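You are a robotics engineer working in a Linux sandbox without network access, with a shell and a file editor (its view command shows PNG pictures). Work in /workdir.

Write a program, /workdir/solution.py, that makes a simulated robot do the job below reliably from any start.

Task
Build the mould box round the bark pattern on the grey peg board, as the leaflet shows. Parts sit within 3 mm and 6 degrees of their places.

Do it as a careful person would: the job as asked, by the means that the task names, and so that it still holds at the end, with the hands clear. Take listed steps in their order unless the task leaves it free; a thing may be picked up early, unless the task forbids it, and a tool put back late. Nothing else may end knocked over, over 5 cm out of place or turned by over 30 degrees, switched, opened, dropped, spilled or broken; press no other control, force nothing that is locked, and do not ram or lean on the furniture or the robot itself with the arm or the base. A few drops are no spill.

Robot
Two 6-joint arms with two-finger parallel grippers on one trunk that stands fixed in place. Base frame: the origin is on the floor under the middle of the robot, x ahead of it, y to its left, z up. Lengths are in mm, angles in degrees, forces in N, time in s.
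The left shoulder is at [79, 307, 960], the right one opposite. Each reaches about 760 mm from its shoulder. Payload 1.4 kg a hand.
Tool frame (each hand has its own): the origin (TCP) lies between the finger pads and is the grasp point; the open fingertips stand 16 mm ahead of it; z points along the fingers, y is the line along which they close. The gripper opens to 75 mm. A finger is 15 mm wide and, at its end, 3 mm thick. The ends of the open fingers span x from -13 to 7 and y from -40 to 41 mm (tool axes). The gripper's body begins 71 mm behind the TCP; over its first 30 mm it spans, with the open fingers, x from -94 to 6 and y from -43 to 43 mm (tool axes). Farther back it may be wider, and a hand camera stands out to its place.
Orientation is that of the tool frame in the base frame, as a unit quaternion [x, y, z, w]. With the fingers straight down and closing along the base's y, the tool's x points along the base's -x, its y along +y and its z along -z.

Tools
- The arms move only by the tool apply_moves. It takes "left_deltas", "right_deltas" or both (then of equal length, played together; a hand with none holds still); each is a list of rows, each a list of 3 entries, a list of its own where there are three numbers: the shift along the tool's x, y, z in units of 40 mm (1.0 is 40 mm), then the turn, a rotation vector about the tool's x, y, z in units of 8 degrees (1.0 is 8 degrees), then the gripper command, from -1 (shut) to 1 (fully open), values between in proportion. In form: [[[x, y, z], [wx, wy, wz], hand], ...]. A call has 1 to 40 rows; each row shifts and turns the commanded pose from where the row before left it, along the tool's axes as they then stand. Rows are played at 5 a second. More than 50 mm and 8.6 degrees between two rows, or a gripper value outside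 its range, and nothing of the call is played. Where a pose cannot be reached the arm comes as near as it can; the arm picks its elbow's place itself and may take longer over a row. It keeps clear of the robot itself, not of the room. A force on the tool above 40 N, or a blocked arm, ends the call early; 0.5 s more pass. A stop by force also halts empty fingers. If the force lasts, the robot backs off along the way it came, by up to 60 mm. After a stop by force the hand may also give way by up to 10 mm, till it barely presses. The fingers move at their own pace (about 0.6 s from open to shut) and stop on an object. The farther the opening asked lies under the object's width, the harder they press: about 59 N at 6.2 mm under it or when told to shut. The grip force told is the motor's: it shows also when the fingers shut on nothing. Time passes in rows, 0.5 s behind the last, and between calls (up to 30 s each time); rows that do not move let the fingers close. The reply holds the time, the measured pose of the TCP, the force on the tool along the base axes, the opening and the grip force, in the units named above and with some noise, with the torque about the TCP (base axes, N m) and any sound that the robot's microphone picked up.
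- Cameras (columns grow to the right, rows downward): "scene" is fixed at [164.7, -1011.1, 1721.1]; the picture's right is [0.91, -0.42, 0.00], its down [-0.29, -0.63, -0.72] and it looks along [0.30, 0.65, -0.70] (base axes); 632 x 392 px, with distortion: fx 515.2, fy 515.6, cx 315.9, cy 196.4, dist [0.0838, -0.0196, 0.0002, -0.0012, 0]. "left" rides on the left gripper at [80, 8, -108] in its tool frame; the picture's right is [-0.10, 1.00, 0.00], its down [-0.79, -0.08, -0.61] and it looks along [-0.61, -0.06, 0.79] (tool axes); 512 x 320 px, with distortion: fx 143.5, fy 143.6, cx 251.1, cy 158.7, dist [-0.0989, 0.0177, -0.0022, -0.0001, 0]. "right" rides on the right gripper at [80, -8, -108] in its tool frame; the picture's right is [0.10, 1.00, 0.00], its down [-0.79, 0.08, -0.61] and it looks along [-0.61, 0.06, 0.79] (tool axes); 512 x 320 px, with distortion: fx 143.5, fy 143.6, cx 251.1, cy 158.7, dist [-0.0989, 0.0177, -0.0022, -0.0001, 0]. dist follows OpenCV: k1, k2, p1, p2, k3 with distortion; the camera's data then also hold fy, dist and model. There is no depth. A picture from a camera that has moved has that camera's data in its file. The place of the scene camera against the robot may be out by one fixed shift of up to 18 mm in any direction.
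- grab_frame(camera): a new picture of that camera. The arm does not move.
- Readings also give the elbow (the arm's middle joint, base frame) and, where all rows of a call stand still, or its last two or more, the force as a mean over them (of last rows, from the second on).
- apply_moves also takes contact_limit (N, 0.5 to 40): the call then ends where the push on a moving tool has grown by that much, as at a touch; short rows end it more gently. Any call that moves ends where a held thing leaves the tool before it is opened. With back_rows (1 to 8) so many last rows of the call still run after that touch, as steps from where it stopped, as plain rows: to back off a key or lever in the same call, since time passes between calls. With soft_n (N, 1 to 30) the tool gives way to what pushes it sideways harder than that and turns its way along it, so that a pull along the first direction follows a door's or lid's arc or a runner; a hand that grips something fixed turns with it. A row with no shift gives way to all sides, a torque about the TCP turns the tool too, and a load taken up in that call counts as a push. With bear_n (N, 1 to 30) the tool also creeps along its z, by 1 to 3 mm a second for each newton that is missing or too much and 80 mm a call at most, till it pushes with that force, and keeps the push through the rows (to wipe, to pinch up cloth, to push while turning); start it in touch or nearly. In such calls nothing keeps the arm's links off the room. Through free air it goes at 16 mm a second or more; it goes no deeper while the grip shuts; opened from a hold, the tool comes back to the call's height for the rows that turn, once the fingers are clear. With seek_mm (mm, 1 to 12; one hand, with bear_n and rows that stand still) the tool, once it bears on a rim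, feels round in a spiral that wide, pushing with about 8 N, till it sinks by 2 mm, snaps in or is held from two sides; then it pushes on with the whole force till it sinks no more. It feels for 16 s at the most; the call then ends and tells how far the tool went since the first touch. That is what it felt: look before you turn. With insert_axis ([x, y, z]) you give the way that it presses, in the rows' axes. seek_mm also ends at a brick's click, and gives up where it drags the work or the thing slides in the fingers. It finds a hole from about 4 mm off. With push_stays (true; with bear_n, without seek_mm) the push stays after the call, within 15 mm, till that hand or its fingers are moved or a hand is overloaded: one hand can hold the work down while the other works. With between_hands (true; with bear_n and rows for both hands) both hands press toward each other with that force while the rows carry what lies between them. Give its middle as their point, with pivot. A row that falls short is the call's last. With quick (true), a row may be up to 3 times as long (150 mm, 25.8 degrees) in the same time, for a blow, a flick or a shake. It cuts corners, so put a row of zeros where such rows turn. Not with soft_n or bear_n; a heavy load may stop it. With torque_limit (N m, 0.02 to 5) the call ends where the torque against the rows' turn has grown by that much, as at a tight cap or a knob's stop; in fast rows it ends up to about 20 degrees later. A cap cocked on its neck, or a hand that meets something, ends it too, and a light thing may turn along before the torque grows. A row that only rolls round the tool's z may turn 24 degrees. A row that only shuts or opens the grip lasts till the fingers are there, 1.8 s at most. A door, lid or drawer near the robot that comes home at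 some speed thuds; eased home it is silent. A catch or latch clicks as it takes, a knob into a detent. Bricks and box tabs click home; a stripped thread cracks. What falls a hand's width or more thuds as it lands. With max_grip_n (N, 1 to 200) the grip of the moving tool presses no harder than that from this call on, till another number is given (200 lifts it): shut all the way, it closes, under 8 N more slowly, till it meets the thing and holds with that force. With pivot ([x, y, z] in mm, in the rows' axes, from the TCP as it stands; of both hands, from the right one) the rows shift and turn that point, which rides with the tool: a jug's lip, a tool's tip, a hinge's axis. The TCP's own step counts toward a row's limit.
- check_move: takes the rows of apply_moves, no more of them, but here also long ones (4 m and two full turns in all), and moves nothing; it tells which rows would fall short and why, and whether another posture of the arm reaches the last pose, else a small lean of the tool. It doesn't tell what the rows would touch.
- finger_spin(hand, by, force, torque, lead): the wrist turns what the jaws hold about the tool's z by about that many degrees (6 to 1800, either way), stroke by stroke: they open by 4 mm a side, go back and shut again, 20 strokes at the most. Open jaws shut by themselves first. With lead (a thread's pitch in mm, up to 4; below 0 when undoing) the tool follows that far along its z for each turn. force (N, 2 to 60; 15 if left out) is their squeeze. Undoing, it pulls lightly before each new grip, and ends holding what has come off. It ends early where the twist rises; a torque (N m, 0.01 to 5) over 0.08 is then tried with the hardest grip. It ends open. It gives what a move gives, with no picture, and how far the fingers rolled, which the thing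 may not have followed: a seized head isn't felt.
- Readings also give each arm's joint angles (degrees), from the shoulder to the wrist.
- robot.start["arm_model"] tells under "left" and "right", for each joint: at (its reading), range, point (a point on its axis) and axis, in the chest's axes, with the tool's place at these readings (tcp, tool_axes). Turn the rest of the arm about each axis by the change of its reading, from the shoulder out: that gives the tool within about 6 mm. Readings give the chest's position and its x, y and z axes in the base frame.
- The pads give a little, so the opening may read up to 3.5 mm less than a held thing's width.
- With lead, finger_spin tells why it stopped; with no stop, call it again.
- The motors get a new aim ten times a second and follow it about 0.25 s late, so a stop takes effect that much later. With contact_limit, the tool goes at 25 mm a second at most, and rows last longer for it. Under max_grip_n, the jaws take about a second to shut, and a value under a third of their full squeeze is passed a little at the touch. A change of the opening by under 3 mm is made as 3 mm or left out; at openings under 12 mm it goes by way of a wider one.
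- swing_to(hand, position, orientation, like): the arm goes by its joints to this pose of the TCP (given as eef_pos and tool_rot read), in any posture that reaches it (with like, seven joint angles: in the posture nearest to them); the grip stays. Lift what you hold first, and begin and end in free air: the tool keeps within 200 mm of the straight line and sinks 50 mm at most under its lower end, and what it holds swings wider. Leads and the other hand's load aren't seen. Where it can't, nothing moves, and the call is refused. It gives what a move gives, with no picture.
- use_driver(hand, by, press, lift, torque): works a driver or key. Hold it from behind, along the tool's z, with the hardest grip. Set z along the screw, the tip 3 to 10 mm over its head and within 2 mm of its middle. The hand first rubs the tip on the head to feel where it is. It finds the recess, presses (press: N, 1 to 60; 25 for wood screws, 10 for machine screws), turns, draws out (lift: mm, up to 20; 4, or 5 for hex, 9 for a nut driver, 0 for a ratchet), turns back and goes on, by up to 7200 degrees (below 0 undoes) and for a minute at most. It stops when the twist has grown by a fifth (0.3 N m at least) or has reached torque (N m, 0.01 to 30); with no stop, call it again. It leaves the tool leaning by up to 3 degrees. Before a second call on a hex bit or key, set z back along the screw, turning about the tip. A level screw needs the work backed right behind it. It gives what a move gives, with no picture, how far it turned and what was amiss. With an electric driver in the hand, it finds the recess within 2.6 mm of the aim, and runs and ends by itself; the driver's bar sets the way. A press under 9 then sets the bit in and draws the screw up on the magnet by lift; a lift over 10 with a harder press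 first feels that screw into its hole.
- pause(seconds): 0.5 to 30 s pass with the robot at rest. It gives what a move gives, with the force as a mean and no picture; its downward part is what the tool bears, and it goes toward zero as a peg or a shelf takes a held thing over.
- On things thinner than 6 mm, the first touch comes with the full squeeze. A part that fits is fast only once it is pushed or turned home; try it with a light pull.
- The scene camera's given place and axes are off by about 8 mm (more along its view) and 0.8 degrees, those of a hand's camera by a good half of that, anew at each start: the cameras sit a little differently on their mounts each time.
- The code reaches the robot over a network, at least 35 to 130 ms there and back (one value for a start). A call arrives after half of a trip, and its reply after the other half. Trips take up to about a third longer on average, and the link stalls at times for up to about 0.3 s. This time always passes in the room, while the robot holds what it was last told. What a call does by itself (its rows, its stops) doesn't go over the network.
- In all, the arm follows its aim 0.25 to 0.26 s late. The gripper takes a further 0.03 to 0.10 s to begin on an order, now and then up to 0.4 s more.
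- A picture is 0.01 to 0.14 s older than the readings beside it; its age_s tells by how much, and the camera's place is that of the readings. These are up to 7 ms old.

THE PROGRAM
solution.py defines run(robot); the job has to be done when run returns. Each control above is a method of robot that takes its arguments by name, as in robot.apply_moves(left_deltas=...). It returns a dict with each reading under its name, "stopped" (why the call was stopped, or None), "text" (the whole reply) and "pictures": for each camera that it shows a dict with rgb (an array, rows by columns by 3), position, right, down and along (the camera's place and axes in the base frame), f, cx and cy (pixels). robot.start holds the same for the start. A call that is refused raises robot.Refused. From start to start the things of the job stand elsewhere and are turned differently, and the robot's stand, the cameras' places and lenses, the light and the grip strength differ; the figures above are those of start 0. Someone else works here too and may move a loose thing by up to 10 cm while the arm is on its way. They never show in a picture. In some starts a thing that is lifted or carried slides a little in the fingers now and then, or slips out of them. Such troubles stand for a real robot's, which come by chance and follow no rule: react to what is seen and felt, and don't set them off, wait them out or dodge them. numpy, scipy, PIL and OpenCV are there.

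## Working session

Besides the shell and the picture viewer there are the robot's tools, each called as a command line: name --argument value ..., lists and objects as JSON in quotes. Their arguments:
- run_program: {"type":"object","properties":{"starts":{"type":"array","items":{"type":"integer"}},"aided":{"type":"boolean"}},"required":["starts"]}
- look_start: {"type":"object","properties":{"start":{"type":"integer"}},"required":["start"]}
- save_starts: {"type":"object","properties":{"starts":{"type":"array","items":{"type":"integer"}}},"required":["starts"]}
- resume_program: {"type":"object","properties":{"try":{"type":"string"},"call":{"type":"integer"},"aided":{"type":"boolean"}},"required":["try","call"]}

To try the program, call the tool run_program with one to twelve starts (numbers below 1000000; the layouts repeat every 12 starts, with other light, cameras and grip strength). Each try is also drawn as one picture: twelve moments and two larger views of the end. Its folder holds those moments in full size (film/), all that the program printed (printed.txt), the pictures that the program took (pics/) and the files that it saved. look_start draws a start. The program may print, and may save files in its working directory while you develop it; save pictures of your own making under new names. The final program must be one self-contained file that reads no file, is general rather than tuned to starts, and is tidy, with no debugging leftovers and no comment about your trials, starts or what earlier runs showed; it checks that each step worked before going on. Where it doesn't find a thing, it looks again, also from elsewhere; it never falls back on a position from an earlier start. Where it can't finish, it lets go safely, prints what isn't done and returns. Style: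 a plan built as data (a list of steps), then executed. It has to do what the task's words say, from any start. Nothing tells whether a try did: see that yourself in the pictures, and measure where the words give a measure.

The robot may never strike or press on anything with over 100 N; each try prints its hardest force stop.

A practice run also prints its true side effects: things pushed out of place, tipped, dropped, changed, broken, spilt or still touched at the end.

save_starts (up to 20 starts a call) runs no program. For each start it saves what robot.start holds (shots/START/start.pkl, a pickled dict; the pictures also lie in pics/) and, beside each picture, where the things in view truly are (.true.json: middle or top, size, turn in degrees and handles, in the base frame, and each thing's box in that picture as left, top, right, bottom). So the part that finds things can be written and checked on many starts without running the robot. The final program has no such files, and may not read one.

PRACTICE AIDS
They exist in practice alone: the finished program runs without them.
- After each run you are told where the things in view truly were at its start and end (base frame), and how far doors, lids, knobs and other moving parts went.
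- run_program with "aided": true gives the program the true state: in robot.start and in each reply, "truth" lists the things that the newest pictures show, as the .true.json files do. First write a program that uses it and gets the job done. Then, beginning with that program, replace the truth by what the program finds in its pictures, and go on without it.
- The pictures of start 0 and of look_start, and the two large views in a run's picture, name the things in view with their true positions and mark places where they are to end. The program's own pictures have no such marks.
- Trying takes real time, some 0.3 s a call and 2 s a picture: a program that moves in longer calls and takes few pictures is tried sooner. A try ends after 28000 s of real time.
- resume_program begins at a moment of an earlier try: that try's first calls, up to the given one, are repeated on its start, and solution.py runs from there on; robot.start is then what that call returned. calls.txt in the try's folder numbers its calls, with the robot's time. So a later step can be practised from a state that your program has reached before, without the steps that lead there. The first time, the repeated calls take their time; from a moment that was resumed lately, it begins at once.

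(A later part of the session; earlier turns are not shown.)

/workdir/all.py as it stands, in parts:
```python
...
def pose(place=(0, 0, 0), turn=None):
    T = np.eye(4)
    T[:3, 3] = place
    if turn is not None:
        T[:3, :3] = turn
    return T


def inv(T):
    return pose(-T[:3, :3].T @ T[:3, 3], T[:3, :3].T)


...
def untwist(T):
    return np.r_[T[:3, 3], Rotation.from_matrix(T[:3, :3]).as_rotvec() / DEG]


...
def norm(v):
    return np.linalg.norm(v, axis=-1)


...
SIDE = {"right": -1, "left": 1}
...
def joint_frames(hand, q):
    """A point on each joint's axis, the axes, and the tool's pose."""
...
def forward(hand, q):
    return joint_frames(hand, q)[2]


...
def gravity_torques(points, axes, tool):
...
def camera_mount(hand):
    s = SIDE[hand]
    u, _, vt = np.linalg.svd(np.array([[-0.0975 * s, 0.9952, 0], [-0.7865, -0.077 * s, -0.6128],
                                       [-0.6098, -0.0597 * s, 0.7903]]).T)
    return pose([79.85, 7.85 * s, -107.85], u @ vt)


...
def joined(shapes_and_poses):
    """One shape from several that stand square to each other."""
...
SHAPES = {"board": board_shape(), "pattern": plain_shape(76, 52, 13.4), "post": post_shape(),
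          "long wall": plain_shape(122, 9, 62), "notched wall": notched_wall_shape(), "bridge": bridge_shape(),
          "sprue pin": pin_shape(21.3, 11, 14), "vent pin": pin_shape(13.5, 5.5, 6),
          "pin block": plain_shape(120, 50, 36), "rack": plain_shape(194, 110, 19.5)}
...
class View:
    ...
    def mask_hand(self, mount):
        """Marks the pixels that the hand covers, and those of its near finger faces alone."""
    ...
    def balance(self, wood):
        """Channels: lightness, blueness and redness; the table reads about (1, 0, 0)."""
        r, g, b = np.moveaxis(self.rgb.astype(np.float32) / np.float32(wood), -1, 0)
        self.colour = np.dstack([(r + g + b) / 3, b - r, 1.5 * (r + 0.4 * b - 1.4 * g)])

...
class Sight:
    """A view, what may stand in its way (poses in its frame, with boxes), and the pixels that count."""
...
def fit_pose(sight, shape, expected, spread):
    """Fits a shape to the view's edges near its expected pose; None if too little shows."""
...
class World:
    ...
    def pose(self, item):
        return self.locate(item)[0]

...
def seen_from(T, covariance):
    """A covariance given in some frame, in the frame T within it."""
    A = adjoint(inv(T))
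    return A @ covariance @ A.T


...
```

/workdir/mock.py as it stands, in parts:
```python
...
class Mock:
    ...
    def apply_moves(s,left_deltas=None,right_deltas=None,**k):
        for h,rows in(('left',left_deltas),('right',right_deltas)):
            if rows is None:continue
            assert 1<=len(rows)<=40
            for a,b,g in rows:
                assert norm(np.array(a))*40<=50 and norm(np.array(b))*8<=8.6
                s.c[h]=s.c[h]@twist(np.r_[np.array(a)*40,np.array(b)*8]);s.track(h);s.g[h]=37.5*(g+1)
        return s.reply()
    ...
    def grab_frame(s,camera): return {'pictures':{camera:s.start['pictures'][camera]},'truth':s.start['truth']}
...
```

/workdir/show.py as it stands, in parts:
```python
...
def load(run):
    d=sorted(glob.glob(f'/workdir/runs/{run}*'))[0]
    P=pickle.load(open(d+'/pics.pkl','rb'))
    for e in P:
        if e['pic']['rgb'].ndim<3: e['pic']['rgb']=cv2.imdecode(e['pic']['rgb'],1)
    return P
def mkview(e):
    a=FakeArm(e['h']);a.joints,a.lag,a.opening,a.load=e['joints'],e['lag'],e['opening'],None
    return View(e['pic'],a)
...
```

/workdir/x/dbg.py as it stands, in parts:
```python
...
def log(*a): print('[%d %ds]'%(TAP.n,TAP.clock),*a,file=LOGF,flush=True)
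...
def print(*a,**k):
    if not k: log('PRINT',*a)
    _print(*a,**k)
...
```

View /workdir/start0/pics/000_scene.png

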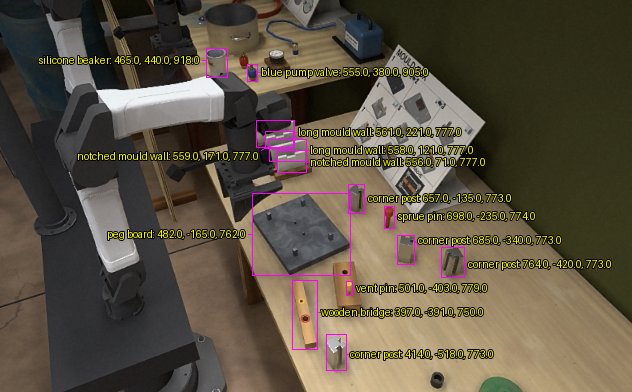

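```bash
cd /workdir && export OMP_NUM_THREADS=1 OPENBLAS_NUM_THREADS=1 && cat > t.py <<'E'
from show import *
for r in sorted(glob.glob('runs/017*')):
    P=load(r.split('/')[1]);out=[]
    for i,e in enumerate(P):
        C=forward(e['h'],e['joints'])@camera_mount(e['h']);p=e['pic']
        D=pose(p['position'],np.c_[p['right'],p['down'],p['along']])
        d=untwist(inv(C)@D);out.append(d)
    out=np.array(out);
    for h in SIDE:
        m=np.array([e['h']==h for e in P]);out[m]-=np.median(out[m],0)
    print(r,[(i,round(norm(d[:3]),1),round(norm(d[3:]),1)) for i,d in enumerate(out) if norm(d[:3])>0.8 or norm(d[3:])>.3])
print(P[0]['pic'].keys())
E
python3 t.py
```

```text
runs/017_start0 [(9, np.float64(1.6), np.float64(0.1)), (13, np.float64(1.5), np.float64(0.0)), (18, np.float64(1.3), np.float64(0.1)), (20, np.float64(1.6), np.float64(0.1)), (22, np.float64(1.7), np.float64(0.1)), (24, np.float64(2.1), np.float64(0.1)), (29, np.float64(2.3), np.float64(0.1)), (31, np.float64(2.8), np.float64(0.2)), (33, np.float64(3.6), np.float64(0.3)), (37, np.float64(1.2), np.float64(0.1)), (40, np.float64(0.8), np.float64(0.1)), (42, np.float64(1.3), np.float64(0.1)), (47, np.float64(1.7), np.float64(0.0)), (49, np.float64(2.0), np.float64(0.0)), (51, np.float64(2.5), np.float64(0.1)), (53, np.float64(0.9), np.float64(0.0)), (60, np.float64(1.2), np.float64(0.2)), (70, np.float64(0.9), np.float64(0.1)), (74, np.float64(0.9), np.float64(0.1)), (76, np.float64(1.0), np.float64(0.1)), (79, np.float64(1.5), np.float64(0.2)), (81, np.float64(2.3), np.float64(0.2)), (85, np.float64(1.8), np.float64(0.1)), (87, np.float64(1.9), np.float64(0.1)), (89, np.float64(2.3), np.float64(0.1)), (93, np.float64(0.9), np.float64(0.1)), (94, np.float64(2.3), np.float64(0.0)), (96, np.float64(2.0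), np.float64(0.3)), (98, np.float64(2.1), np.float64(0.0)), (99, np.float64(2.5), np.float64(0.0)), (100, np.float64(1.3), np.float64(0.2)), (101, np.float64(2.3), np.float64(0.1)), (102, np.float64(2.4), np.float64(0.3)), (109, np.float64(1.8), np.float64(0.1)), (111, np.float64(2.1), np.float64(0.1)), (113, np.float64(2.8), np.float64(0.2)), (123, np.float64(1.1), np.float64(0.2)), (125, np.float64(1.7), np.float64(0.3)), (130, np.float64(2.2), np.float64(0.1)), (132, np.float64(2.3), np.float64(0.1)), (135, np.float64(2.5), np.float64(0.1)), (137, np.float64(2.9), np.float64(0.1))]
runs/017_start13 [(8, np.float64(1.2), np.float64(0.0)), (12, np.float64(1.0), np.float64(0.1)), (13, np.float64(1.3), np.float64(0.1)), (18, np.float64(1.7), np.float64(0.2)), (20, np.float64(1.7), np.float64(0.3)), (22, np.float64(2.2), np.float64(0.3)), (27, np.float64(0.9), np.float64(0.0)), (29, np.float64(1.2), np.float64(0.1)), (30, np.float64(1.0), np.float64(0.1)), (31, np.float64(2.0), np.float64(0.3)), (36, np.float64(1.3), np.float64(0.1)), (38, np.float64(1.1), np.float64(0.1)), (40, np.float64(0.8), np.float64(0.2)), (50, np.float64(1.1), np.float64(0.3)), (53, np.float64(1.4), np.float64(0.3)), (56, np.float64(1.7), np.float64(0.3)), (59, np.float64(1.9), np.float64(0.4)), (62, np.float64(2.2), np.float64(0.4)), (65, np.float64(2.5), np.float64(0.4)), (68, np.float64(2.9), np.float64(0.4)), (71, np.float64(3.0), np.float64(0.4)), (74, np.float64(3.3), np.float64(0.4)), (77, np.float64(3.4), np.float64(0.4)), (79, np.float64(0.9), np.float64(0.2)), (80, np.float64(1.7), np.float64(0.2)), (82, np.float64(2.2), np.float64(0.3)), (84, np.float64(1.1), np.float64(0.0)), (96, np.float64(1.5), np.float64(0.1)), (98, np.float64(1.2), np.float64(0.2)), (100, np.float64(1.0), np.float64(0.3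)), (101, np.float64(0.9), np.float64(0.0)), (102, np.float64(1.0), np.float64(0.1)), (103, np.float64(1.0), np.float64(0.1)), (104, np.float64(1.5), np.float64(0.2)), (106, np.float64(1.0), np.float64(0.2)), (108, np.float64(1.0), np.float64(0.2)), (109, np.float64(1.3), np.float64(0.3)), (114, np.float64(1.5), np.float64(0.1)), (116, np.float64(1.4), np.float64(0.1)), (118, np.float64(0.9), np.float64(0.2)), (119, np.float64(0.9), np.float64(0.1)), (121, np.float64(0.8), np.float64(0.1)), (124, np.float64(1.0), np.float64(0.1)), (159, np.float64(1.6), np.float64(0.2)), (161, np.float64(1.5), np.float64(0.3)), (163, np.float64(1.9), np.float64(0.3))]
runs/017_start15 [(8, np.float64(0.9), np.float64(0.1)), (9, np.float64(1.8), np.float64(0.0)), (12, np.float64(1.4), np.float64(0.1)), (13, np.float64(1.3), np.float64(0.1)), (17, np.float64(1.6), np.float64(0.1)), (19, np.float64(1.4), np.float64(0.1)), (20, np.float64(0.8), np.float64(0.1)), (21, np.float64(2.1), np.float64(0.1)), (22, np.float64(1.5), np.float64(0.2)), (27, np.float64(2.4), np.float64(0.0)), (28, np.float64(1.4), np.float64(0.2)), (29, np.float64(2.7), np.float64(0.1)), (31, np.float64(3.3), np.float64(0.2)), (39, np.float64(0.8), np.float64(0.1)), (40, np.float64(1.3), np.float64(0.2)), (42, np.float64(1.0), np.float64(0.1)), (45, np.float64(3.0), np.float64(0.1)), (47, np.float64(2.9), np.float64(0.1)), (48, np.float64(0.9), np.float64(0.1)), (49, np.float64(3.0), np.float64(0.2)), (54, np.float64(1.1), np.float64(0.1)), (56, np.float64(1.6), np.float64(0.1)), (58, np.float64(1.4), np.float64(0.1)), (60, np.float64(1.7), np.float64(0.1)), (62, np.float64(2.1), np.float64(0.2)), (73, np.float64(1.0), np.float64(0.1)), (75, np.float64(0.9), np.float64(0.2)), (82, np.float64(1.0), np.float64(0.2)), (86,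 np.float64(1.5), np.float64(0.1)), (88, np.float64(1.7), np.float64(0.1)), (90, np.float64(2.0), np.float64(0.1)), (91, np.float64(2.2), np.float64(0.1)), (92, np.float64(0.8), np.float64(0.1)), (93, np.float64(2.1), np.float64(0.1)), (94, np.float64(1.3), np.float64(0.2)), (97, np.float64(0.8), np.float64(0.2)), (98, np.float64(1.1), np.float64(0.2)), (99, np.float64(1.3), np.float64(0.0)), (101, np.float64(1.4), np.float64(0.1)), (102, np.float64(1.2), np.float64(0.1)), (103, np.float64(2.0), np.float64(0.2)), (108, np.float64(1.3), np.float64(0.2)), (110, np.float64(1.6), np.float64(0.3)), (112, np.float64(1.7), np.float64(0.2)), (113, np.float64(2.3), np.float64(0.4)), (115, np.float64(2.8), np.float64(0.4)), (116, np.float64(1.6), np.float64(0.1)), (117, np.float64(1.4), np.float64(0.1)), (118, np.float64(1.5), np.float64(0.1)), (119, np.float64(1.4), np.float64(0.1)), (121, np.float64(2.0), np.float64(0.1)), (123, np.float64(1.6), np.float64(0.0)), (124, np.float64(0.9), np.float64(0.1)), (129, np.float64(3.2), np.float64(0.1)), (131, np.float64(3.2), np.float64(0.1)), (134, np.float64(3.7), np.float64(0.2)), (136, np.float64(4.3), np.float64(0.3))]
runs/017_start17 [(9, np.float64(0.8), np.float64(0.0)), (13, np.float64(1.2), np.float64(0.1)), (17, np.float64(1.3), np.float64(0.0)), (19, np.float64(1.1), np.float64(0.1)), (21, np.float64(1.1), np.float64(0.0)), (22, np.float64(1.0), np.float64(0.2)), (27, np.float64(1.2), np.float64(0.2)), (29, np.float64(1.3), np.float64(0.1)), (31, np.float64(1.4), np.float64(0.1)), (36, np.float64(1.4), np.float64(0.0)), (38, np.float64(1.4), np.float64(0.1)), (40, np.float64(1.6), np.float64(0.2)), (41, np.float64(1.4), np.float64(0.1)), (42, np.float64(1.3), np.float64(0.0)), (43, np.float64(1.6), np.float64(0.0)), (51, np.float64(0.9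), np.float64(0.2)), (59, np.float64(1.1), np.float64(0.2)), (60, np.float64(1.1), np.float64(0.1)), (65, np.float64(1.0), np.float64(0.0)), (67, np.float64(1.0), np.float64(0.0)), (69, np.float64(1.1), np.float64(0.1)), (77, np.float64(1.2), np.float64(0.1)), (78, np.float64(0.9), np.float64(0.2)), (91, np.float64(1.2), np.float64(0.0)), (93, np.float64(1.2), np.float64(0.1)), (95, np.float64(1.1), np.float64(0.0)), (97, np.float64(1.0), np.float64(0.1)), (99, np.float64(1.1), np.float64(0.1)), (103, np.float64(1.8), np.float64(0.1)), (105, np.float64(1.1), np.float64(0.0)), (107, np.float64(1.3), np.float64(0.1)), (108, np.float64(1.2), np.float64(0.1)), (114, np.float64(1.4), np.float64(0.2)), (123, np.float64(0.9), np.float64(0.1)), (128, np.float64(1.1), np.float64(0.0)), (130, np.float64(1.2), np.float64(0.0)), (132, np.float64(1.5), np.float64(0.1)), (137, np.float64(1.4), np.float64(0.0)), (139, np.float64(1.7), np.float64(0.1)), (141, np.float64(2.5), np.float64(0.2))]
runs/017_start2 [(9, np.float64(1.0), np.float64(0.0)), (13, np.float64(1.3), np.float64(0.1)), (14, np.float64(1.7), np.float64(0.0)), (15, np.float64(1.3), np.float64(0.0)), (16, np.float64(1.5), np.float64(0.1)), (17, np.float64(1.2), np.float64(0.1)), (18, np.float64(1.4), np.float64(0.2)), (19, np.float64(1.2), np.float64(0.1)), (20, np.float64(1.0), np.float64(0.1)), (21, np.float64(1.1), np.float64(0.1)), (22, np.float64(1.4), np.float64(0.1)), (23, np.float64(2.4), np.float64(0.2)), (24, np.float64(1.0), np.float64(0.1)), (25, np.float64(1.1), np.float64(0.0)), (26, np.float64(1.1), np.float64(0.0)), (27, np.float64(1.4), np.float64(0.1)), (28, np.float64(0.9), np.float64(0.0)), (32, np.float64(0.9), np.float64(0.1)), (34, np.float64(1.1), np.float64(0.1)), (36, np.float64(0.9), np.float64(0.0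)), (37, np.float64(1.1), np.float64(0.2)), (42, np.float64(1.0), np.float64(0.0)), (44, np.float64(1.1), np.float64(0.0)), (46, np.float64(1.4), np.float64(0.1)), (50, np.float64(3.2), np.float64(0.6)), (51, np.float64(2.3), np.float64(0.1)), (53, np.float64(2.1), np.float64(0.1)), (55, np.float64(2.0), np.float64(0.3)), (57, np.float64(3.6), np.float64(0.4)), (58, np.float64(1.0), np.float64(0.1)), (59, np.float64(1.6), np.float64(0.1)), (61, np.float64(1.4), np.float64(0.1)), (63, np.float64(1.5), np.float64(0.1)), (64, np.float64(3.0), np.float64(0.4)), (65, np.float64(1.1), np.float64(0.0)), (68, np.float64(2.0), np.float64(0.4)), (70, np.float64(1.0), np.float64(0.1)), (73, np.float64(1.4), np.float64(0.1)), (74, np.float64(1.4), np.float64(0.2)), (75, np.float64(0.8), np.float64(0.1)), (80, np.float64(1.6), np.float64(0.2)), (81, np.float64(1.2), np.float64(0.2)), (82, np.float64(3.4), np.float64(0.6)), (88, np.float64(1.5), np.float64(0.2)), (90, np.float64(1.8), np.float64(0.3)), (94, np.float64(1.1), np.float64(0.1)), (96, np.float64(1.0), np.float64(0.0)), (98, np.float64(1.1), np.float64(0.0)), (99, np.float64(1.5), np.float64(0.2)), (102, np.float64(1.0), np.float64(0.1)), (106, np.float64(1.0), np.float64(0.2)), (107, np.float64(0.8), np.float64(0.0)), (109, np.float64(1.6), np.float64(0.3)), (110, np.float64(1.1), np.float64(0.1)), (111, np.float64(2.4), np.float64(0.4)), (117, np.float64(1.0), np.float64(0.1)), (119, np.float64(0.9), np.float64(0.1)), (120, np.float64(1.4), np.float64(0.2)), (121, np.float64(1.2), np.float64(0.1)), (122, np.float64(1.1), np.float64(0.1)), (124, np.float64(1.3), np.float64(0.0)), (126, np.float64(1.1), np.float64(0.1)), (128, np.float64(0.9), np.float64(0.1)), (134, np.float64(1.0), np.float64(0.0)), (135, np.float64(1.2),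 np.float64(0.2)), (136, np.float64(1.3), np.float64(0.1)), (138, np.float64(2.0), np.float64(0.1)), (140, np.float64(2.9), np.float64(0.5)), (142, np.float64(1.7), np.float64(0.3)), (147, np.float64(1.3), np.float64(0.2)), (149, np.float64(17.3), np.float64(4.0)), (150, np.float64(1.4), np.float64(0.1)), (152, np.float64(1.6), np.float64(0.1)), (155, np.float64(1.9), np.float64(0.2)), (157, np.float64(2.3), np.float64(0.2)), (162, np.float64(1.7), np.float64(0.0)), (164, np.float64(1.4), np.float64(0.1)), (167, np.float64(1.1), np.float64(0.1)), (169, np.float64(1.5), np.float64(0.3)), (170, np.float64(1.6), np.float64(0.1)), (172, np.float64(1.0), np.float64(0.1)), (173, np.float64(1.6), np.float64(0.1)), (175, np.float64(0.8), np.float64(0.0)), (185, np.float64(1.4), np.float64(0.0)), (189, np.float64(1.5), np.float64(0.1))]
runs/017_start6 [(9, np.float64(1.2), np.float64(0.1)), (13, np.float64(1.2), np.float64(0.1)), (14, np.float64(1.0), np.float64(0.1)), (15, np.float64(0.9), np.float64(0.1)), (20, np.float64(0.8), np.float64(0.0)), (24, np.float64(0.8), np.float64(0.1)), (26, np.float64(0.8), np.float64(0.0)), (27, np.float64(0.9), np.float64(0.1)), (45, np.float64(2.1), np.float64(0.2)), (52, np.float64(1.5), np.float64(0.3)), (57, np.float64(1.0), np.float64(0.1)), (59, np.float64(1.1), np.float64(0.2)), (61, np.float64(1.4), np.float64(0.2)), (65, np.float64(0.9), np.float64(0.2)), (66, np.float64(1.5), np.float64(0.1)), (68, np.float64(1.2), np.float64(0.1)), (70, np.float64(0.9), np.float64(0.1)), (103, np.float64(0.9), np.float64(0.2)), (105, np.float64(1.2), np.float64(0.2)), (117, np.float64(1.4), np.float64(0.1)), (119, np.float64(1.2), np.float64(0.1)), (121, np.float64(1.1), np.float64(0.3)), (124, np.float64(0.9), np.float64(0.0)), (125, np.float64(1.0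), np.float64(0.1)), (127, np.float64(1.6), np.float64(0.1)), (129, np.float64(1.1), np.float64(0.1)), (130, np.float64(1.4), np.float64(0.2)), (132, np.float64(0.9), np.float64(0.1)), (134, np.float64(1.3), np.float64(0.0)), (136, np.float64(1.2), np.float64(0.1)), (137, np.float64(1.0), np.float64(0.2)), (142, np.float64(0.9), np.float64(0.2)), (146, np.float64(0.4), np.float64(0.3)), (147, np.float64(0.9), np.float64(0.1)), (155, np.float64(1.9), np.float64(0.2)), (158, np.float64(0.9), np.float64(0.0)), (161, np.float64(1.4), np.float64(0.1)), (163, np.float64(1.1), np.float64(0.0)), (166, np.float64(1.0), np.float64(0.0)), (167, np.float64(1.0), np.float64(0.1)), (183, np.float64(1.0), np.float64(0.1)), (187, np.float64(1.4), np.float64(0.2)), (191, np.float64(0.8), np.float64(0.1)), (192, np.float64(1.2), np.float64(0.1)), (201, np.float64(1.0), np.float64(0.1)), (206, np.float64(0.8), np.float64(0.1)), (210, np.float64(1.0), np.float64(0.2))]
runs/017_start7 [(8, np.float64(0.8), np.float64(0.0)), (9, np.float64(1.1), np.float64(0.0)), (13, np.float64(1.3), np.float64(0.0)), (17, np.float64(1.2), np.float64(0.1)), (19, np.float64(1.5), np.float64(0.1)), (21, np.float64(0.9), np.float64(0.1)), (22, np.float64(1.6), np.float64(0.2)), (26, np.float64(1.2), np.float64(0.1)), (28, np.float64(1.1), np.float64(0.1)), (30, np.float64(2.1), np.float64(0.1)), (45, np.float64(1.7), np.float64(0.1)), (46, np.float64(1.4), np.float64(0.1)), (54, np.float64(0.8), np.float64(0.1)), (57, np.float64(1.2), np.float64(0.2)), (58, np.float64(1.0), np.float64(0.0)), (59, np.float64(1.0), np.float64(0.1)), (60, np.float64(1.0), np.float64(0.1)), (70, np.float64(1.4), np.float64(0.2)), (78, np.float64(0.9), np.float64(0.2)), (91, np.float64(1.4), np.float64(0.1)), (93, np.float64(1.5),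 np.float64(0.0)), (95, np.float64(1.4), np.float64(0.1)), (96, np.float64(1.0), np.float64(0.2)), (100, np.float64(1.7), np.float64(0.1)), (102, np.float64(2.0), np.float64(0.1)), (104, np.float64(2.0), np.float64(0.1)), (106, np.float64(1.9), np.float64(0.1)), (107, np.float64(1.4), np.float64(0.1)), (108, np.float64(1.6), np.float64(0.1)), (109, np.float64(1.7), np.float64(0.1)), (111, np.float64(1.4), np.float64(0.0)), (113, np.float64(1.7), np.float64(0.1)), (121, np.float64(0.8), np.float64(0.0)), (122, np.float64(0.9), np.float64(0.1)), (123, np.float64(0.9), np.float64(0.1))]
runs/017_start9 [(8, np.float64(1.1), np.float64(0.1)), (13, np.float64(1.6), np.float64(0.1)), (14, np.float64(1.1), np.float64(0.2)), (18, np.float64(0.9), np.float64(0.2)), (20, np.float64(1.2), np.float64(0.2)), (22, np.float64(2.2), np.float64(0.3)), (31, np.float64(0.9), np.float64(0.1)), (36, np.float64(1.2), np.float64(0.1)), (38, np.float64(1.3), np.float64(0.1)), (40, np.float64(1.3), np.float64(0.1)), (45, np.float64(1.7), np.float64(0.1)), (47, np.float64(1.8), np.float64(0.1)), (49, np.float64(2.2), np.float64(0.2)), (54, np.float64(1.7), np.float64(0.2)), (56, np.float64(1.8), np.float64(0.2)), (58, np.float64(2.0), np.float64(0.2)), (62, np.float64(1.7), np.float64(0.1)), (64, np.float64(1.4), np.float64(0.1)), (78, np.float64(1.2), np.float64(0.3)), (81, np.float64(1.3), np.float64(0.3)), (84, np.float64(1.5), np.float64(0.3)), (87, np.float64(1.7), np.float64(0.3)), (89, np.float64(1.6), np.float64(0.3)), (91, np.float64(0.9), np.float64(0.1)), (93, np.float64(1.5), np.float64(0.1)), (95, np.float64(1.3), np.float64(0.1)), (101, np.float64(0.9), np.float64(0.0)), (117, np.float64(1.0), np.float64(0.2)), (121, np.float64(1.9), np.float64(0.3)), (126, np.float64(1.0), np.float64(0.2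)), (138, np.float64(0.9), np.float64(0.1)), (139, np.float64(1.0), np.float64(0.2)), (141, np.float64(1.2), np.float64(0.2)), (148, np.float64(0.8), np.float64(0.0)), (151, np.float64(1.2), np.float64(0.1)), (153, np.float64(1.5), np.float64(0.1)), (156, np.float64(1.0), np.float64(0.1)), (158, np.float64(1.2), np.float64(0.1)), (160, np.float64(1.3), np.float64(0.1)), (162, np.float64(2.2), np.float64(0.1))]
dict_keys(['position', 'right', 'down', 'along', 'f', 'cx', 'cy', 'fy', 'dist', 'model', 'age_s', 'rgb'])
```

```bash
cd /workdir && ls x; ls runs; for d in runs/00[1-9]*; do ls $d | tr '\n' ' '; echo; done | sort | uniq -c | head; grep -n "grab_frame" x/*.py src_bak1/* | head -20
```

```text
dbg.py
002_start1
003_start0
005_start10
006_start10
007_start19
007_start3
007_start7
008_start2
009_start0
009_start1
009_start10
009_start11
009_start2
009_start3
009_start4
009_start5
009_start6
009_start7
009_start8
009_start9
010_start0
011_start1
011_start4
011_start9
012_start10
013_start10
014_start13
014_start15
014_start17
015_start24
015_start25
015_start26
015_start27
015_start28
015_start29
015_start30
015_start31
015_start32
015_start33
015_start34
015_start35
016_start10
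017_start0
017_start13
017_start15
017_start17
017_start2
017_start6
017_start7
017_start9
      5 calls.txt film film.png log.pkl pics printed.txt solution.py 
      2 calls.txt film film.png pics printed.txt solution.py 
     12 film film.png pics printed.txt solution.py 
      1 pics 
x/dbg.py:13:            if name=='grab_frame': s.truth=o.get('truth');s.pic=o['pictures'][k['camera']]
src_bak1/e_arm.py:152:        return View(self.robot.grab_frame(camera=self.hand)["pictures"][self.hand], self)
```

```bash
cd /workdir && python3 - <<'E'
import pickle,glob
f=sorted(glob.glob('runs/00*/log.pkl'))[-1];L=pickle.load(open(f,'rb'));print(f,type(L),len(L))
for e in (L if isinstance(L,list) else [])[:6]:
    print(type(e), list(e.keys()) if isinstance(e,dict) else [ (list(x.keys()) if isinstance(x,dict) else str(x)[:40]) for x in e])
E
ls runs/017_start2/pics | head -8; python3 -c "
import json;print(json.load(open('/workdir/runs/017_start2/pics/'+sorted(__import__('os').listdir('/workdir/runs/017_start2/pics'))[6])) )" 2>&1 | cut -c1-600
```

```text
runs/008_start2/log.pkl <class 'list'> 17
<class 'dict'> ['h', 'tag', 'pic', 'read', 'cmd', 'truth']
<class 'dict'> ['h', 'tag', 'pic', 'read', 'cmd', 'truth']
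<class 'dict'> ['h', 'tag', 'pic', 'read', 'cmd', 'truth']
<class 'dict'> ['h', 'tag', 'pic', 'read', 'cmd', 'truth']
<class 'dict'> ['h', 'tag', 'pic', 'read', 'cmd', 'truth']
<class 'dict'> ['h', 'tag', 'pic', 'read', 'cmd', 'truth']
000_left.json
000_left.png
000_right.json
000_right.png
000_scene.json
000_scene.png
008_right.json
008_right.png
{'position': [244.2, -151.9, 1057.4], 'right': [-0.2778, 0.9606, 0.0043], 'down': [0.7662, 0.2189, 0.6042], 'along': [0.5794, 0.1711, -0.7969], 'f': 143.5, 'cx': 251.1, 'cy': 158.7, 'fy': 143.6, 'dist': [-0.0989, 0.0177, -0.0022, -0.0001, 0], 'model': 'radial', 'age_s': 0.092}
```

```bash
cd /workdir && python3 - <<'E'
import pickle,glob
f=sorted(glob.glob('runs/00*/log.pkl'))[-1];L=pickle.load(open(f,'rb'))
print(L[3]['read'].keys()); print({k:v for k,v in L[3]['read'].items() if k not in('pictures','truth')})
E
grep -n "grab_frame" -B3 -A6 runs/008_start2/solution.py | head -60
```

```text
dict_keys(['stopped', 'clock', 'left_eef_pos', 'left_tool_rot', 'left_force', 'left_mean force', 'left_torque', 'left_gripper_width', 'left_grip_force', 'left_joint angles', 'left_elbow', 'right_eef_pos', 'right_tool_rot', 'right_force', 'right_mean force', 'right_torque', 'right_gripper_width', 'right_grip_force', 'right_joint angles', 'right_elbow', "right joints allow a turn about the tool's z of", 'chest position', 'chest axes'])
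{'stopped': None, 'clock': 10.3, 'left_eef_pos': [279.4, 403.2, 1025.3], 'left_tool_rot': [0.0, 0.992, 0.001, 0.127], 'left_force': [0.3, 0.8, -2.5], 'left_mean force': [-0.25, 0.91, -1.83], 'left_torque': [0.02, -0.02, -0.03], 'left_gripper_width': 75.0, 'left_grip_force': 0.0, 'left_joint angles': [-25.0, -9.1, 0.0, 101.8, 74.0, 84.0, -24.3], 'left_elbow': [40.1, 290.9, 1221.0], 'right_eef_pos': [480.6, -380.8, 904.6], 'right_tool_rot': [-0.001, 1.0, -0.003, 0.007], 'right_force': [-2.4, 0.1, -0.3], 'right_mean force': [-3.21, 0.4, 0.29], 'right_torque': [-0.02, 0.0, 0.03], 'right_gripper_width': 9.9, 'right_grip_force': 0.0, 'right_joint angles': [-9.8, 48.0, 0.0, 53.8, 77.4, 90.2, -9.9], 'right_elbow': [272.9, -337.1, 1137.2], "right joints allow a turn about the tool's z of": [130.0, -110.0], 'chest position': [0.1, 0.1, 959.9], 'chest axes': [[1.0, 0.0, 0.0], [0.0, 1.0, 0.0], [0.0, 0.0, 1.0]]}
52-CAMP={'right':np.array([80,-8,-107.6]),'left':np.array([80,8,-107.6])}
53-LOG=[]
54-def snap(a,tag=''):
55:    o=a.r.grab_frame(camera=a.h);p=o['pictures'][a.h]
56-    LOG.append(dict(h=a.h,tag=tag,pic=p,read={k:v for k,v in a.last.items() if k not in('pictures','text')},cmd=(a.p.copy(),a.R.copy()),truth=o.get('truth')))
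57-    return p
58-def save(): pickle.dump(LOG,open('log.pkl','wb'))
59-def run(robot):
60-    a=Arm(robot,'right');b=Arm(robot,'left');a.verbose=b.verbose=False
61-    b.go([280,400,1030],down(0,15))
```

```bash
cd /workdir && cp -r src src_bak3 && cat > solution.py <<'E'
import time
def run(robot):
    r=robot.grab_frame(camera='left');print(list(r.keys()));print(r['text'][:1500])
    r=robot.apply_moves(right_deltas=[[[0.5,0.2,0.5],[0.5,0.5,0],1]]*4)
    for k in range(12):
        print(r['clock'],r['right_eef_pos'],r['right_joint angles'])
        time.sleep(0.3 if k<4 else 3);r=robot.grab_frame(camera='right')
E
```

```text
(no output)
```

run_program --starts '[2]' --aided true

```text
start 2: the program crashed; ended at 2 s after 3 calls; force stops 0; side effects: none; picture: runs/018_start2/film.png
truly, at the start (base frame, mm): peg board middle [523.0, 39.0, 762.0], turned 176.0 degrees; corner post middle [565.0, -116.0, 773.0], turned 34.0 degrees; corner post middle [438.0, -215.0, 773.0], turned 77.0 degrees; corner post middle [432.0, -270.0, 773.0], turned 6.0 degrees; corner post middle [686.0, -115.0, 773.0], turned -30.0 degrees; long mould wall middle [628.0, 363.0, 777.0], turned -24.0 degrees; notched mould wall middle [607.0, 317.0, 777.0], turned -24.0 degrees; long mould wall middle [586.0, 272.0, 777.0], turned -24.0 degrees; notched mould wall middle [566.0, 226.0, 777.0], turned -24.0 degrees; bark pattern middle [401.0, 202.0, 749.0], turned -30.0 degrees; wooden bridge middle [354.0, -262.0, 750.0], turned 67.0 degrees; sprue pin middle [693.0, -214.0, 774.0], turned 131.0 degrees; vent pin middle [550.0, -252.0, 779.0], turned -79.0 degrees; silicone beaker middle [416.0, 640.0, 918.0], turned -90.0 degrees; small slotted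 disc middle [436.0, -515.0, 752.0], turned -73.0 degrees; large slotted disc middle [441.0, -645.0, 752.0], turned -90.0 degrees
truly, at the end (base frame, mm): peg board middle [523.0, 39.0, 762.0], turned 176.0 degrees; corner post middle [565.0, -116.0, 773.0], turned 34.0 degrees; corner post middle [438.0, -215.0, 773.0], turned 77.0 degrees; corner post middle [432.0, -270.0, 773.0], turned 6.0 degrees; corner post middle [686.0, -115.0, 773.0], turned -30.0 degrees; long mould wall middle [628.0, 363.0, 777.0], turned -24.0 degrees; notched mould wall middle [607.0, 317.0, 777.0], turned -24.0 degrees; long mould wall middle [586.0, 272.0, 777.0], turned -24.0 degrees; notched mould wall middle [566.0, 226.0, 777.0], turned -24.0 degrees; bark pattern middle [401.0, 202.0, 749.0], turned -30.0 degrees; wooden bridge middle [354.0, -262.0, 750.0], turned 67.0 degrees; sprue pin middle [693.0, -214.0, 774.0], turned 131.0 degrees; vent pin middle [550.0, -252.0, 779.0], turned -79.0 degrees; silicone beaker middle [416.0, 640.0, 918.0], turned -90.0 degrees; small slotted disc middle [436.0, -515.0, 752.0], turned -73.0 degrees; large slotted disc middle [441.0, -645.0, 752.0], turned -90.0 degrees
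['stopped', 'text', 'taken', 'truth', 'pictures']
taken
1.5 [182.8, -436.3, 889.8] [-23.9, -0.1, 0.0, 132.1, 56.7, 110.9, -22.0]
Traceback (most recent call last):
  File "solution.py", line 6, in run
    print(r['clock'],r['right_eef_pos'],r['right_joint angles'])
          ~^^^^^^^^^
KeyError: 'clock'
```

```bash
cd /workdir && export OMP_NUM_THREADS=1 OPENBLAS_NUM_THREADS=1 && python3 show.py 017_start2 74 75 80 81 && cat > t.py <<'E'
from show import *
P=load('017_start2')
for i in (74,75,79,80,81,139,140,141,142,146,147,148): e=P[i];print(i,e['joints'],e['lag'],gravity_torques(*joint_frames(e['h'],e['joints'])))
for s in range(0,24,3):
    S=pickle.load(open(f'shots/{s}/start.pkl','rb'))
    for h in SIDE:
        p=S['pictures'][h];D=pose(p['position'],np.c_[p['right'],p['down'],p['along']]);T=pose(S[h+'_eef_pos'],Rotation.from_quat(S[h+'_tool_rot']).as_matrix())
        print(s,h,untwist(inv(T@camera_mount(h))@D),end='   ')
    print()
E
python3 t.py
```

```text
74 [  5.98  69.04  33.25  23.27 -50.13 -30.5 ] [ 0.1   0.38  2.04 -0.84 -0.35 -0.16] [ 0.   15.12  6.77  1.08  0.24  0.  ]
75 [  6.03  78.61  28.55  25.55 -49.07 -31.4 ] [ 0.05  0.08  2.05 -1.26  0.4  -0.  ] [ 0.   15.42  6.66  0.98  0.28 -0.  ]
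79 [  6.38  67.72  37.06  19.9  -46.85 -27.79] [-0.28  1.46 -0.72  0.11 -0.52  0.38] [ 0.   15.07  6.8   1.11  0.23  0.  ]
80 [  6.11  77.75  30.55  22.45 -48.29 -29.85] [-0.25  2.74 -2.32  2.18 -0.46 -0.43] [ 0.   15.42  6.69  1.01  0.26 -0.  ]
81 [  5.93  80.35  26.55  25.15 -47.57 -29.69] [-0.1  -1.99  1.5  -2.12 -0.14  0.24] [ 0.   15.49  6.68  1.    0.27 -0.  ]
139 [ 9.18 69.27 31.35 38.55 11.07 11.7 ] [-0.02  0.89 -0.42 -0.13 -0.16 -0.37] [ 0.   15.01  6.65  0.97 -0.08  0.  ]
140 [ 9.72 69.95 37.05 31.05 12.3  12.35] [ 0.41  0.94 -0.59  0.13  0.39  0.37] [ 0.   15.07  6.67  0.99 -0.08  0.  ]
141 [ 9.91 68.15 35.65 31.05 12.7  11.  ] [ 0.22  0.06 -1.79  0.2   0.28 -0.27] [ 0.   15.04  6.75  1.05 -0.08  0.  ]
142 [ 8.88 62.22 52.69 17.3   8.3   6.97] [-0.24  0.36 -0.55  0.65 -0.31 -0.2 ] [ 0.   14.6   6.69  1.11 -0.05  0.  ]
146 [11.02 67.43 36.86 33.95 17.28 16.31] [ 0.33  0.42  1.19 -1.57  0.61  0.37] [ 0.   14.92  6.67  0.98 -0.12  0.  ]
147 [10.78 67.05 45.75 24.85 17.72 16.02] [-0.35  0.81 -0.72 -0.37  0.36 -0.17] [ 0.   14.84  6.61  0.99 -0.12  0.  ]
148 [11.18 67.72 45.71 24.19 18.03 15.53] [ 0.09 -1.45 -0.42  0.29  0.21 -0.25] [ 0.   14.87  6.6   0.99 -0.12  0.  ]
0 right [-0.19 -0.18  0.14  0.04 -0.13 -0.01]   0 left [-1.28  0.79 -1.44  0.1  -0.08  0.07]   
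3 right [-0.16 -0.01  0.1   0.04  0.03 -0.07]   3 left [-1.31  0.25 -1.56  0.04  0.08 -0.17]   
6 right [ 0.33  0.01  0.17  0.01 -0.02  0.02]   6 left [ 1.11  0.45 -1.27  0.05 -0.03  0.01]   
9 right [-0.27 -0.23 -0.1  -0.06  0.03  0.06]   9 left [-0.65 -0.11 -1.36 -0.04 -0.06  0.08]   
12 right [ 0.2  -0.07  0.28  0.05 -0.05 -0.12]   12 left [ 0.38 -0.37 -2.11 -0.03 -0.02  0.03]   
15 right [ 0.12  0.07  0.22  0.03  0.01 -0.07]   15 left [-0.62  1.89 -0.36  0.07  0.07 -0.  ]   
18 right [ 0.38 -0.17  0.03  0.    0.06 -0.  ]   18 left [ 1.33  0.11 -1.09 -0.06  0.11  0.12]   
21 right [ 0.34  0.24  0.2   0.02  0.02 -0.01]   21 left [-0.87  1.45 -0.29 -0.07  0.1   0.07]   
```

View /workdir/v/a.png

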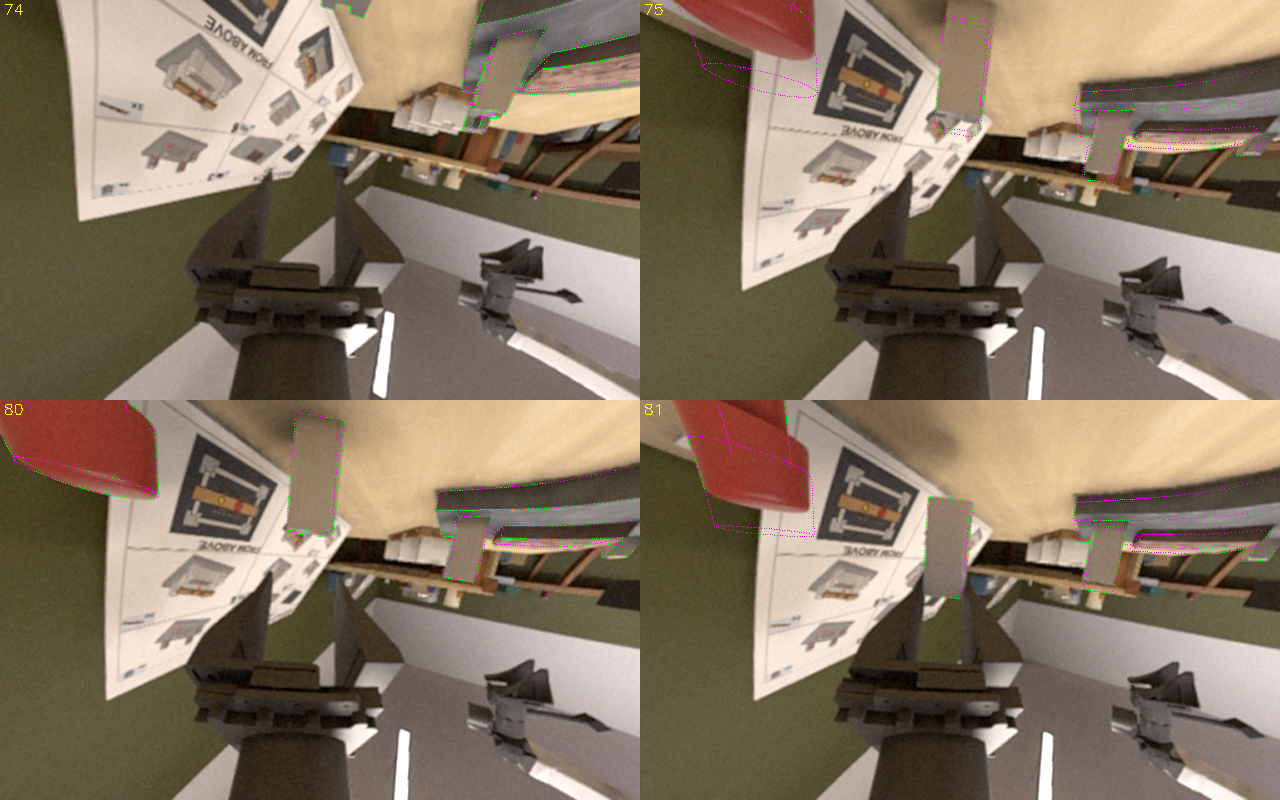

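```bash
cd /workdir && export OMP_NUM_THREADS=1 OPENBLAS_NUM_THREADS=1 && cat > t.py <<'E'
from show import *
P=load('017_start2')
for i in (74,75,79,80,81):
    e=P[i];v=mkview(e);v.mask_hand(e['mount']);v.balance(np.array([215,180,125.]))
    W=e['world'];B=W[0][1]
    parts=[(SHAPES[k],inv(B)@T) for k,T,l in W if k in('board','pattern','post') and norm((inv(B)@T)[:2,3])<95]
    sh=joined(parts)
    best=None
    for sc in (1,2,3):
        f=fit_pose(Sight(v,[]),sh,B,seen_from(B,np.diag(np.square([3,3,3,.6,.6,.6]))*sc**2))
        if best is None or f.merit>best.merit: best=f
    C=e['camera'];C2=C@B@inv(best.pose)
    d=C2@inv(C);print(i,'cam',C[:3,3],'support %.2f'%best.support,'true-model cam',C2[:3,3]-C[:3,3],'rot(base)',untwist(pose(turn=d[:3,:3]))[3:],'age',e['pic']['age_s'])
    T=C@inv(e['mount']);print('   tool',T[:3,3],T[:3,2],[ (k,(C@X)[:3,3]) for k,X,l in W if 'pin' in k])
E
python3 t.py; sed -n '/^\[268/,/^\[304/p' runs/017_start2/debug.txt | grep -v cands | cut -c1-200 | head -30; sed -n 274,304p runs/017_start2/calls.txt | tr '\n' ';'
```

```text
74 cam [ 632.83 -233.2   894.61] support 0.58 true-model cam [-1.95  0.7   0.27] rot(base) [-0.07 -0.16 -0.26] age 0.096
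   tool [ 691.94 -119.04  931.26] [ 0.49  0.81 -0.34] [('pin block', array([ 544.87, -224.79,  740.2 ])), ('sprue pin', array([ 695.65, -217.91,  739.68])), ('vent pin', array([ 551.23, -254.33,  744.46]))]
75 cam [ 624.71 -235.93  821.03] support 0.48 true-model cam [2.49 6.67 8.94] rot(base) [ 0.08 -1.88  0.45] age 0.107
   tool [ 688.03 -121.19  847.38] [ 0.45  0.79 -0.42] [('pin block', array([ 544.87, -224.79,  740.2 ])), ('sprue pin', array([ 695.65, -217.91,  739.68])), ('vent pin', array([ 551.23, -254.33,  744.46]))]
79 cam [ 626.8  -228.51  886.44] support 0.60 true-model cam [-1.83 -0.08  0.09] rot(base) [-0.07  0.03 -0.34] age 0.103
   tool [ 692.63 -117.38  920.78] [ 0.52  0.78 -0.36] [('pin block', array([ 545.01, -224.81,  740.74])), ('sprue pin', array([ 695.62, -217.82,  739.97])), ('vent pin', array([ 551.34, -254.3 ,  744.83]))]
80 cam [ 624.06 -230.69  819.66] support 0.52 true-model cam [-2.78 -1.06 -0.02] rot(base) [ 0.06 -0.15 -0.45] age 0.091
   tool [ 688.55 -116.92  847.26] [ 0.46  0.79 -0.41] [('pin block', array([ 545.02, -224.83,  740.42])), ('sprue pin', array([ 695.62, -217.83,  739.69])), ('vent pin', array([ 551.34, -254.3 ,  744.5 ]))]
81 cam [ 621.12 -234.25  807.69] support 0.57 true-model cam [-3.05 -0.45 10.34] rot(base) [ 0.22 -1.63 -0.45] age 0.113
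   tool [ 688.05 -121.14  831.99] [ 0.46  0.78 -0.43] [('pin block', array([ 545.02, -224.84,  740.32])), ('sprue pin', array([ 695.63, -217.83,  739.6 ])), ('vent pin', array([ 551.35, -254.31,  744.41]))]
[268 457s]   pic 73 right board0:0.84 post9:0.64 
[268 457s]   SEATED post9 [-0.   0.2  0.9  0.3 -0.  -0.3]
[268 457s] PICK post12 right [ 688.1 -117.3  740.2] yaw -29 tilt 0 pitch 65>65 tcp [ 0.  -5.4 59.5] cost 13.6 -> [406.8  91.3 762. ] yaw -79 tilt 0 seat
[276 475s]   pic 74 right board0:0.78 post12:0.85 
[278 477s]   pic 75 right *board0:0.23 *post12:0.26 *sprue13:0.14 *pattern6:0.23 *post11:0.31 
[278 477s] PRINT Trying again: the post is not where it was.
[282 488s]   pic 76 right *vent14:0.15 *post11:0.27 
[285 492s]   pic 77 right  
[288 496s]   pic 78 right  
[288 496s] ADOPT post12 [ 693.2 -114.8  740.1] yaw -32 tilt 0
[288 496s]       truth {'centre': [686.0, -115.0, 773.0], 'yaw': -30.0, 'tilt': 0} est centre [ 693.2 -114.7  773.1]
[288 496s] PICK post12 right [ 693.2 -114.8  740.1] yaw -32 tilt 0 pitch 65>65 tcp [ 0.  -5.4 59.5] cost 13.4 -> [407.   91.2 762.3] yaw -79 tilt 0 seat
[291 520s]   pic 79 right board0:0.78 post12:0.80 
[293 522s]   pic 80 right board0:0.60 post12:0.46 *sprue13:0.50 
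[300 532s]   settled [ 1.  -0.2 -4.2] rot [-0.2 -0.   0.4] STRAINED
[301 533s]   hold 29.7 [ 7.8  3.1  2.8 -0.6  0.6  0.5]
[303 535s]   pic 81 right *board0:0.29 *sprue13:0.18 *pattern6:0.30 post12:0.56/s3 inhand [ 2.1  0.1  4.4 -0.1 -1.3  0.2]
[303 535s]       rel err [ 339.5 -409.7  -10. ] tilt 1 1 yaw -41.5 138
[308 548s]   watch (array([494.1, 205. , 870.9]), '176')
[309 548s]   pic 82 right board0:0.74 post12:0.66 inhand [ 2.   0.   4.2 -0.1 -1.1  0.2]
[309 548s]       rel err [-151.8   86.5    1.3] tilt 2 3 yaw -89.7 91
[310 548s]   pic 83 left board0:0.85 post12:0.59 inhand [ 1.5 -0.   5.2 -0.2 -0.1  0.1]
[310 548s]       rel err [-151.    86.4    1.2] tilt 3 3 yaw -89.6 91
[312 556s]   pic 84 right board0:0.60 post12:0.60 inhand [ 1.5  0.   5.3 -0.1 -0.   0.1]
[312 556s]       rel err [-143.5   89.9    1. ] tilt 1 1 yaw -90.4 90
[313 556s]   pic 85 left board0:0.85 post12:0.52 inhand [ 1.7  0.   5.  -0.2 -0.1  0.1]
[313 556s]       rel err [-144.1   89.9    1.1] tilt 1 1 yaw -90.3 90
[326 572s]   settled [-1.  -1.   0.3] rot [ 0.3 -0.1 -0.5] 
[327 574s]   pressed [ 2.7  5.1 12. ] lag [-0.3  1.2  0.1 -0.5 -0.4  0.5] F [-3.1, -1.9, 4.9] open 29.7
[328 574s]   pic 86 right board0:0.63 post12:0.57 inhand [ 1.9  0.1  5.3 -0.2 -0.1  0.1]
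274 474.2 s apply_moves;275 475.1 s swing_to;276 475.1 s grab_frame;277 477.7 s apply_moves;278 477.8 s grab_frame;279 482.9 s apply_moves;280 487.3 s apply_moves;281 488.1 s swing_to;282 488.2 s grab_frame;283 491.5 s apply_moves;284 492.4 s swing_to;285 492.4 s grab_frame;286 495.6 s apply_moves;287 496.4 s swing_to;288 496.5 s grab_frame;289 519.2 s apply_moves;290 520.0 s swing_to;291 520.1 s grab_frame;292 522.4 s apply_moves;293 522.5 s grab_frame;294 526.1 s apply_moves;295 527.1 s apply_moves;296 528.1 s apply_moves;297 529.1 s apply_moves;298 530.1 s apply_moves;299 531.1 s apply_moves;300 532.2 s apply_moves;301 533.6 s apply_moves;302 535.2 s apply_moves;303 535.3 s grab_frame;304 540.9 s apply_moves;
```

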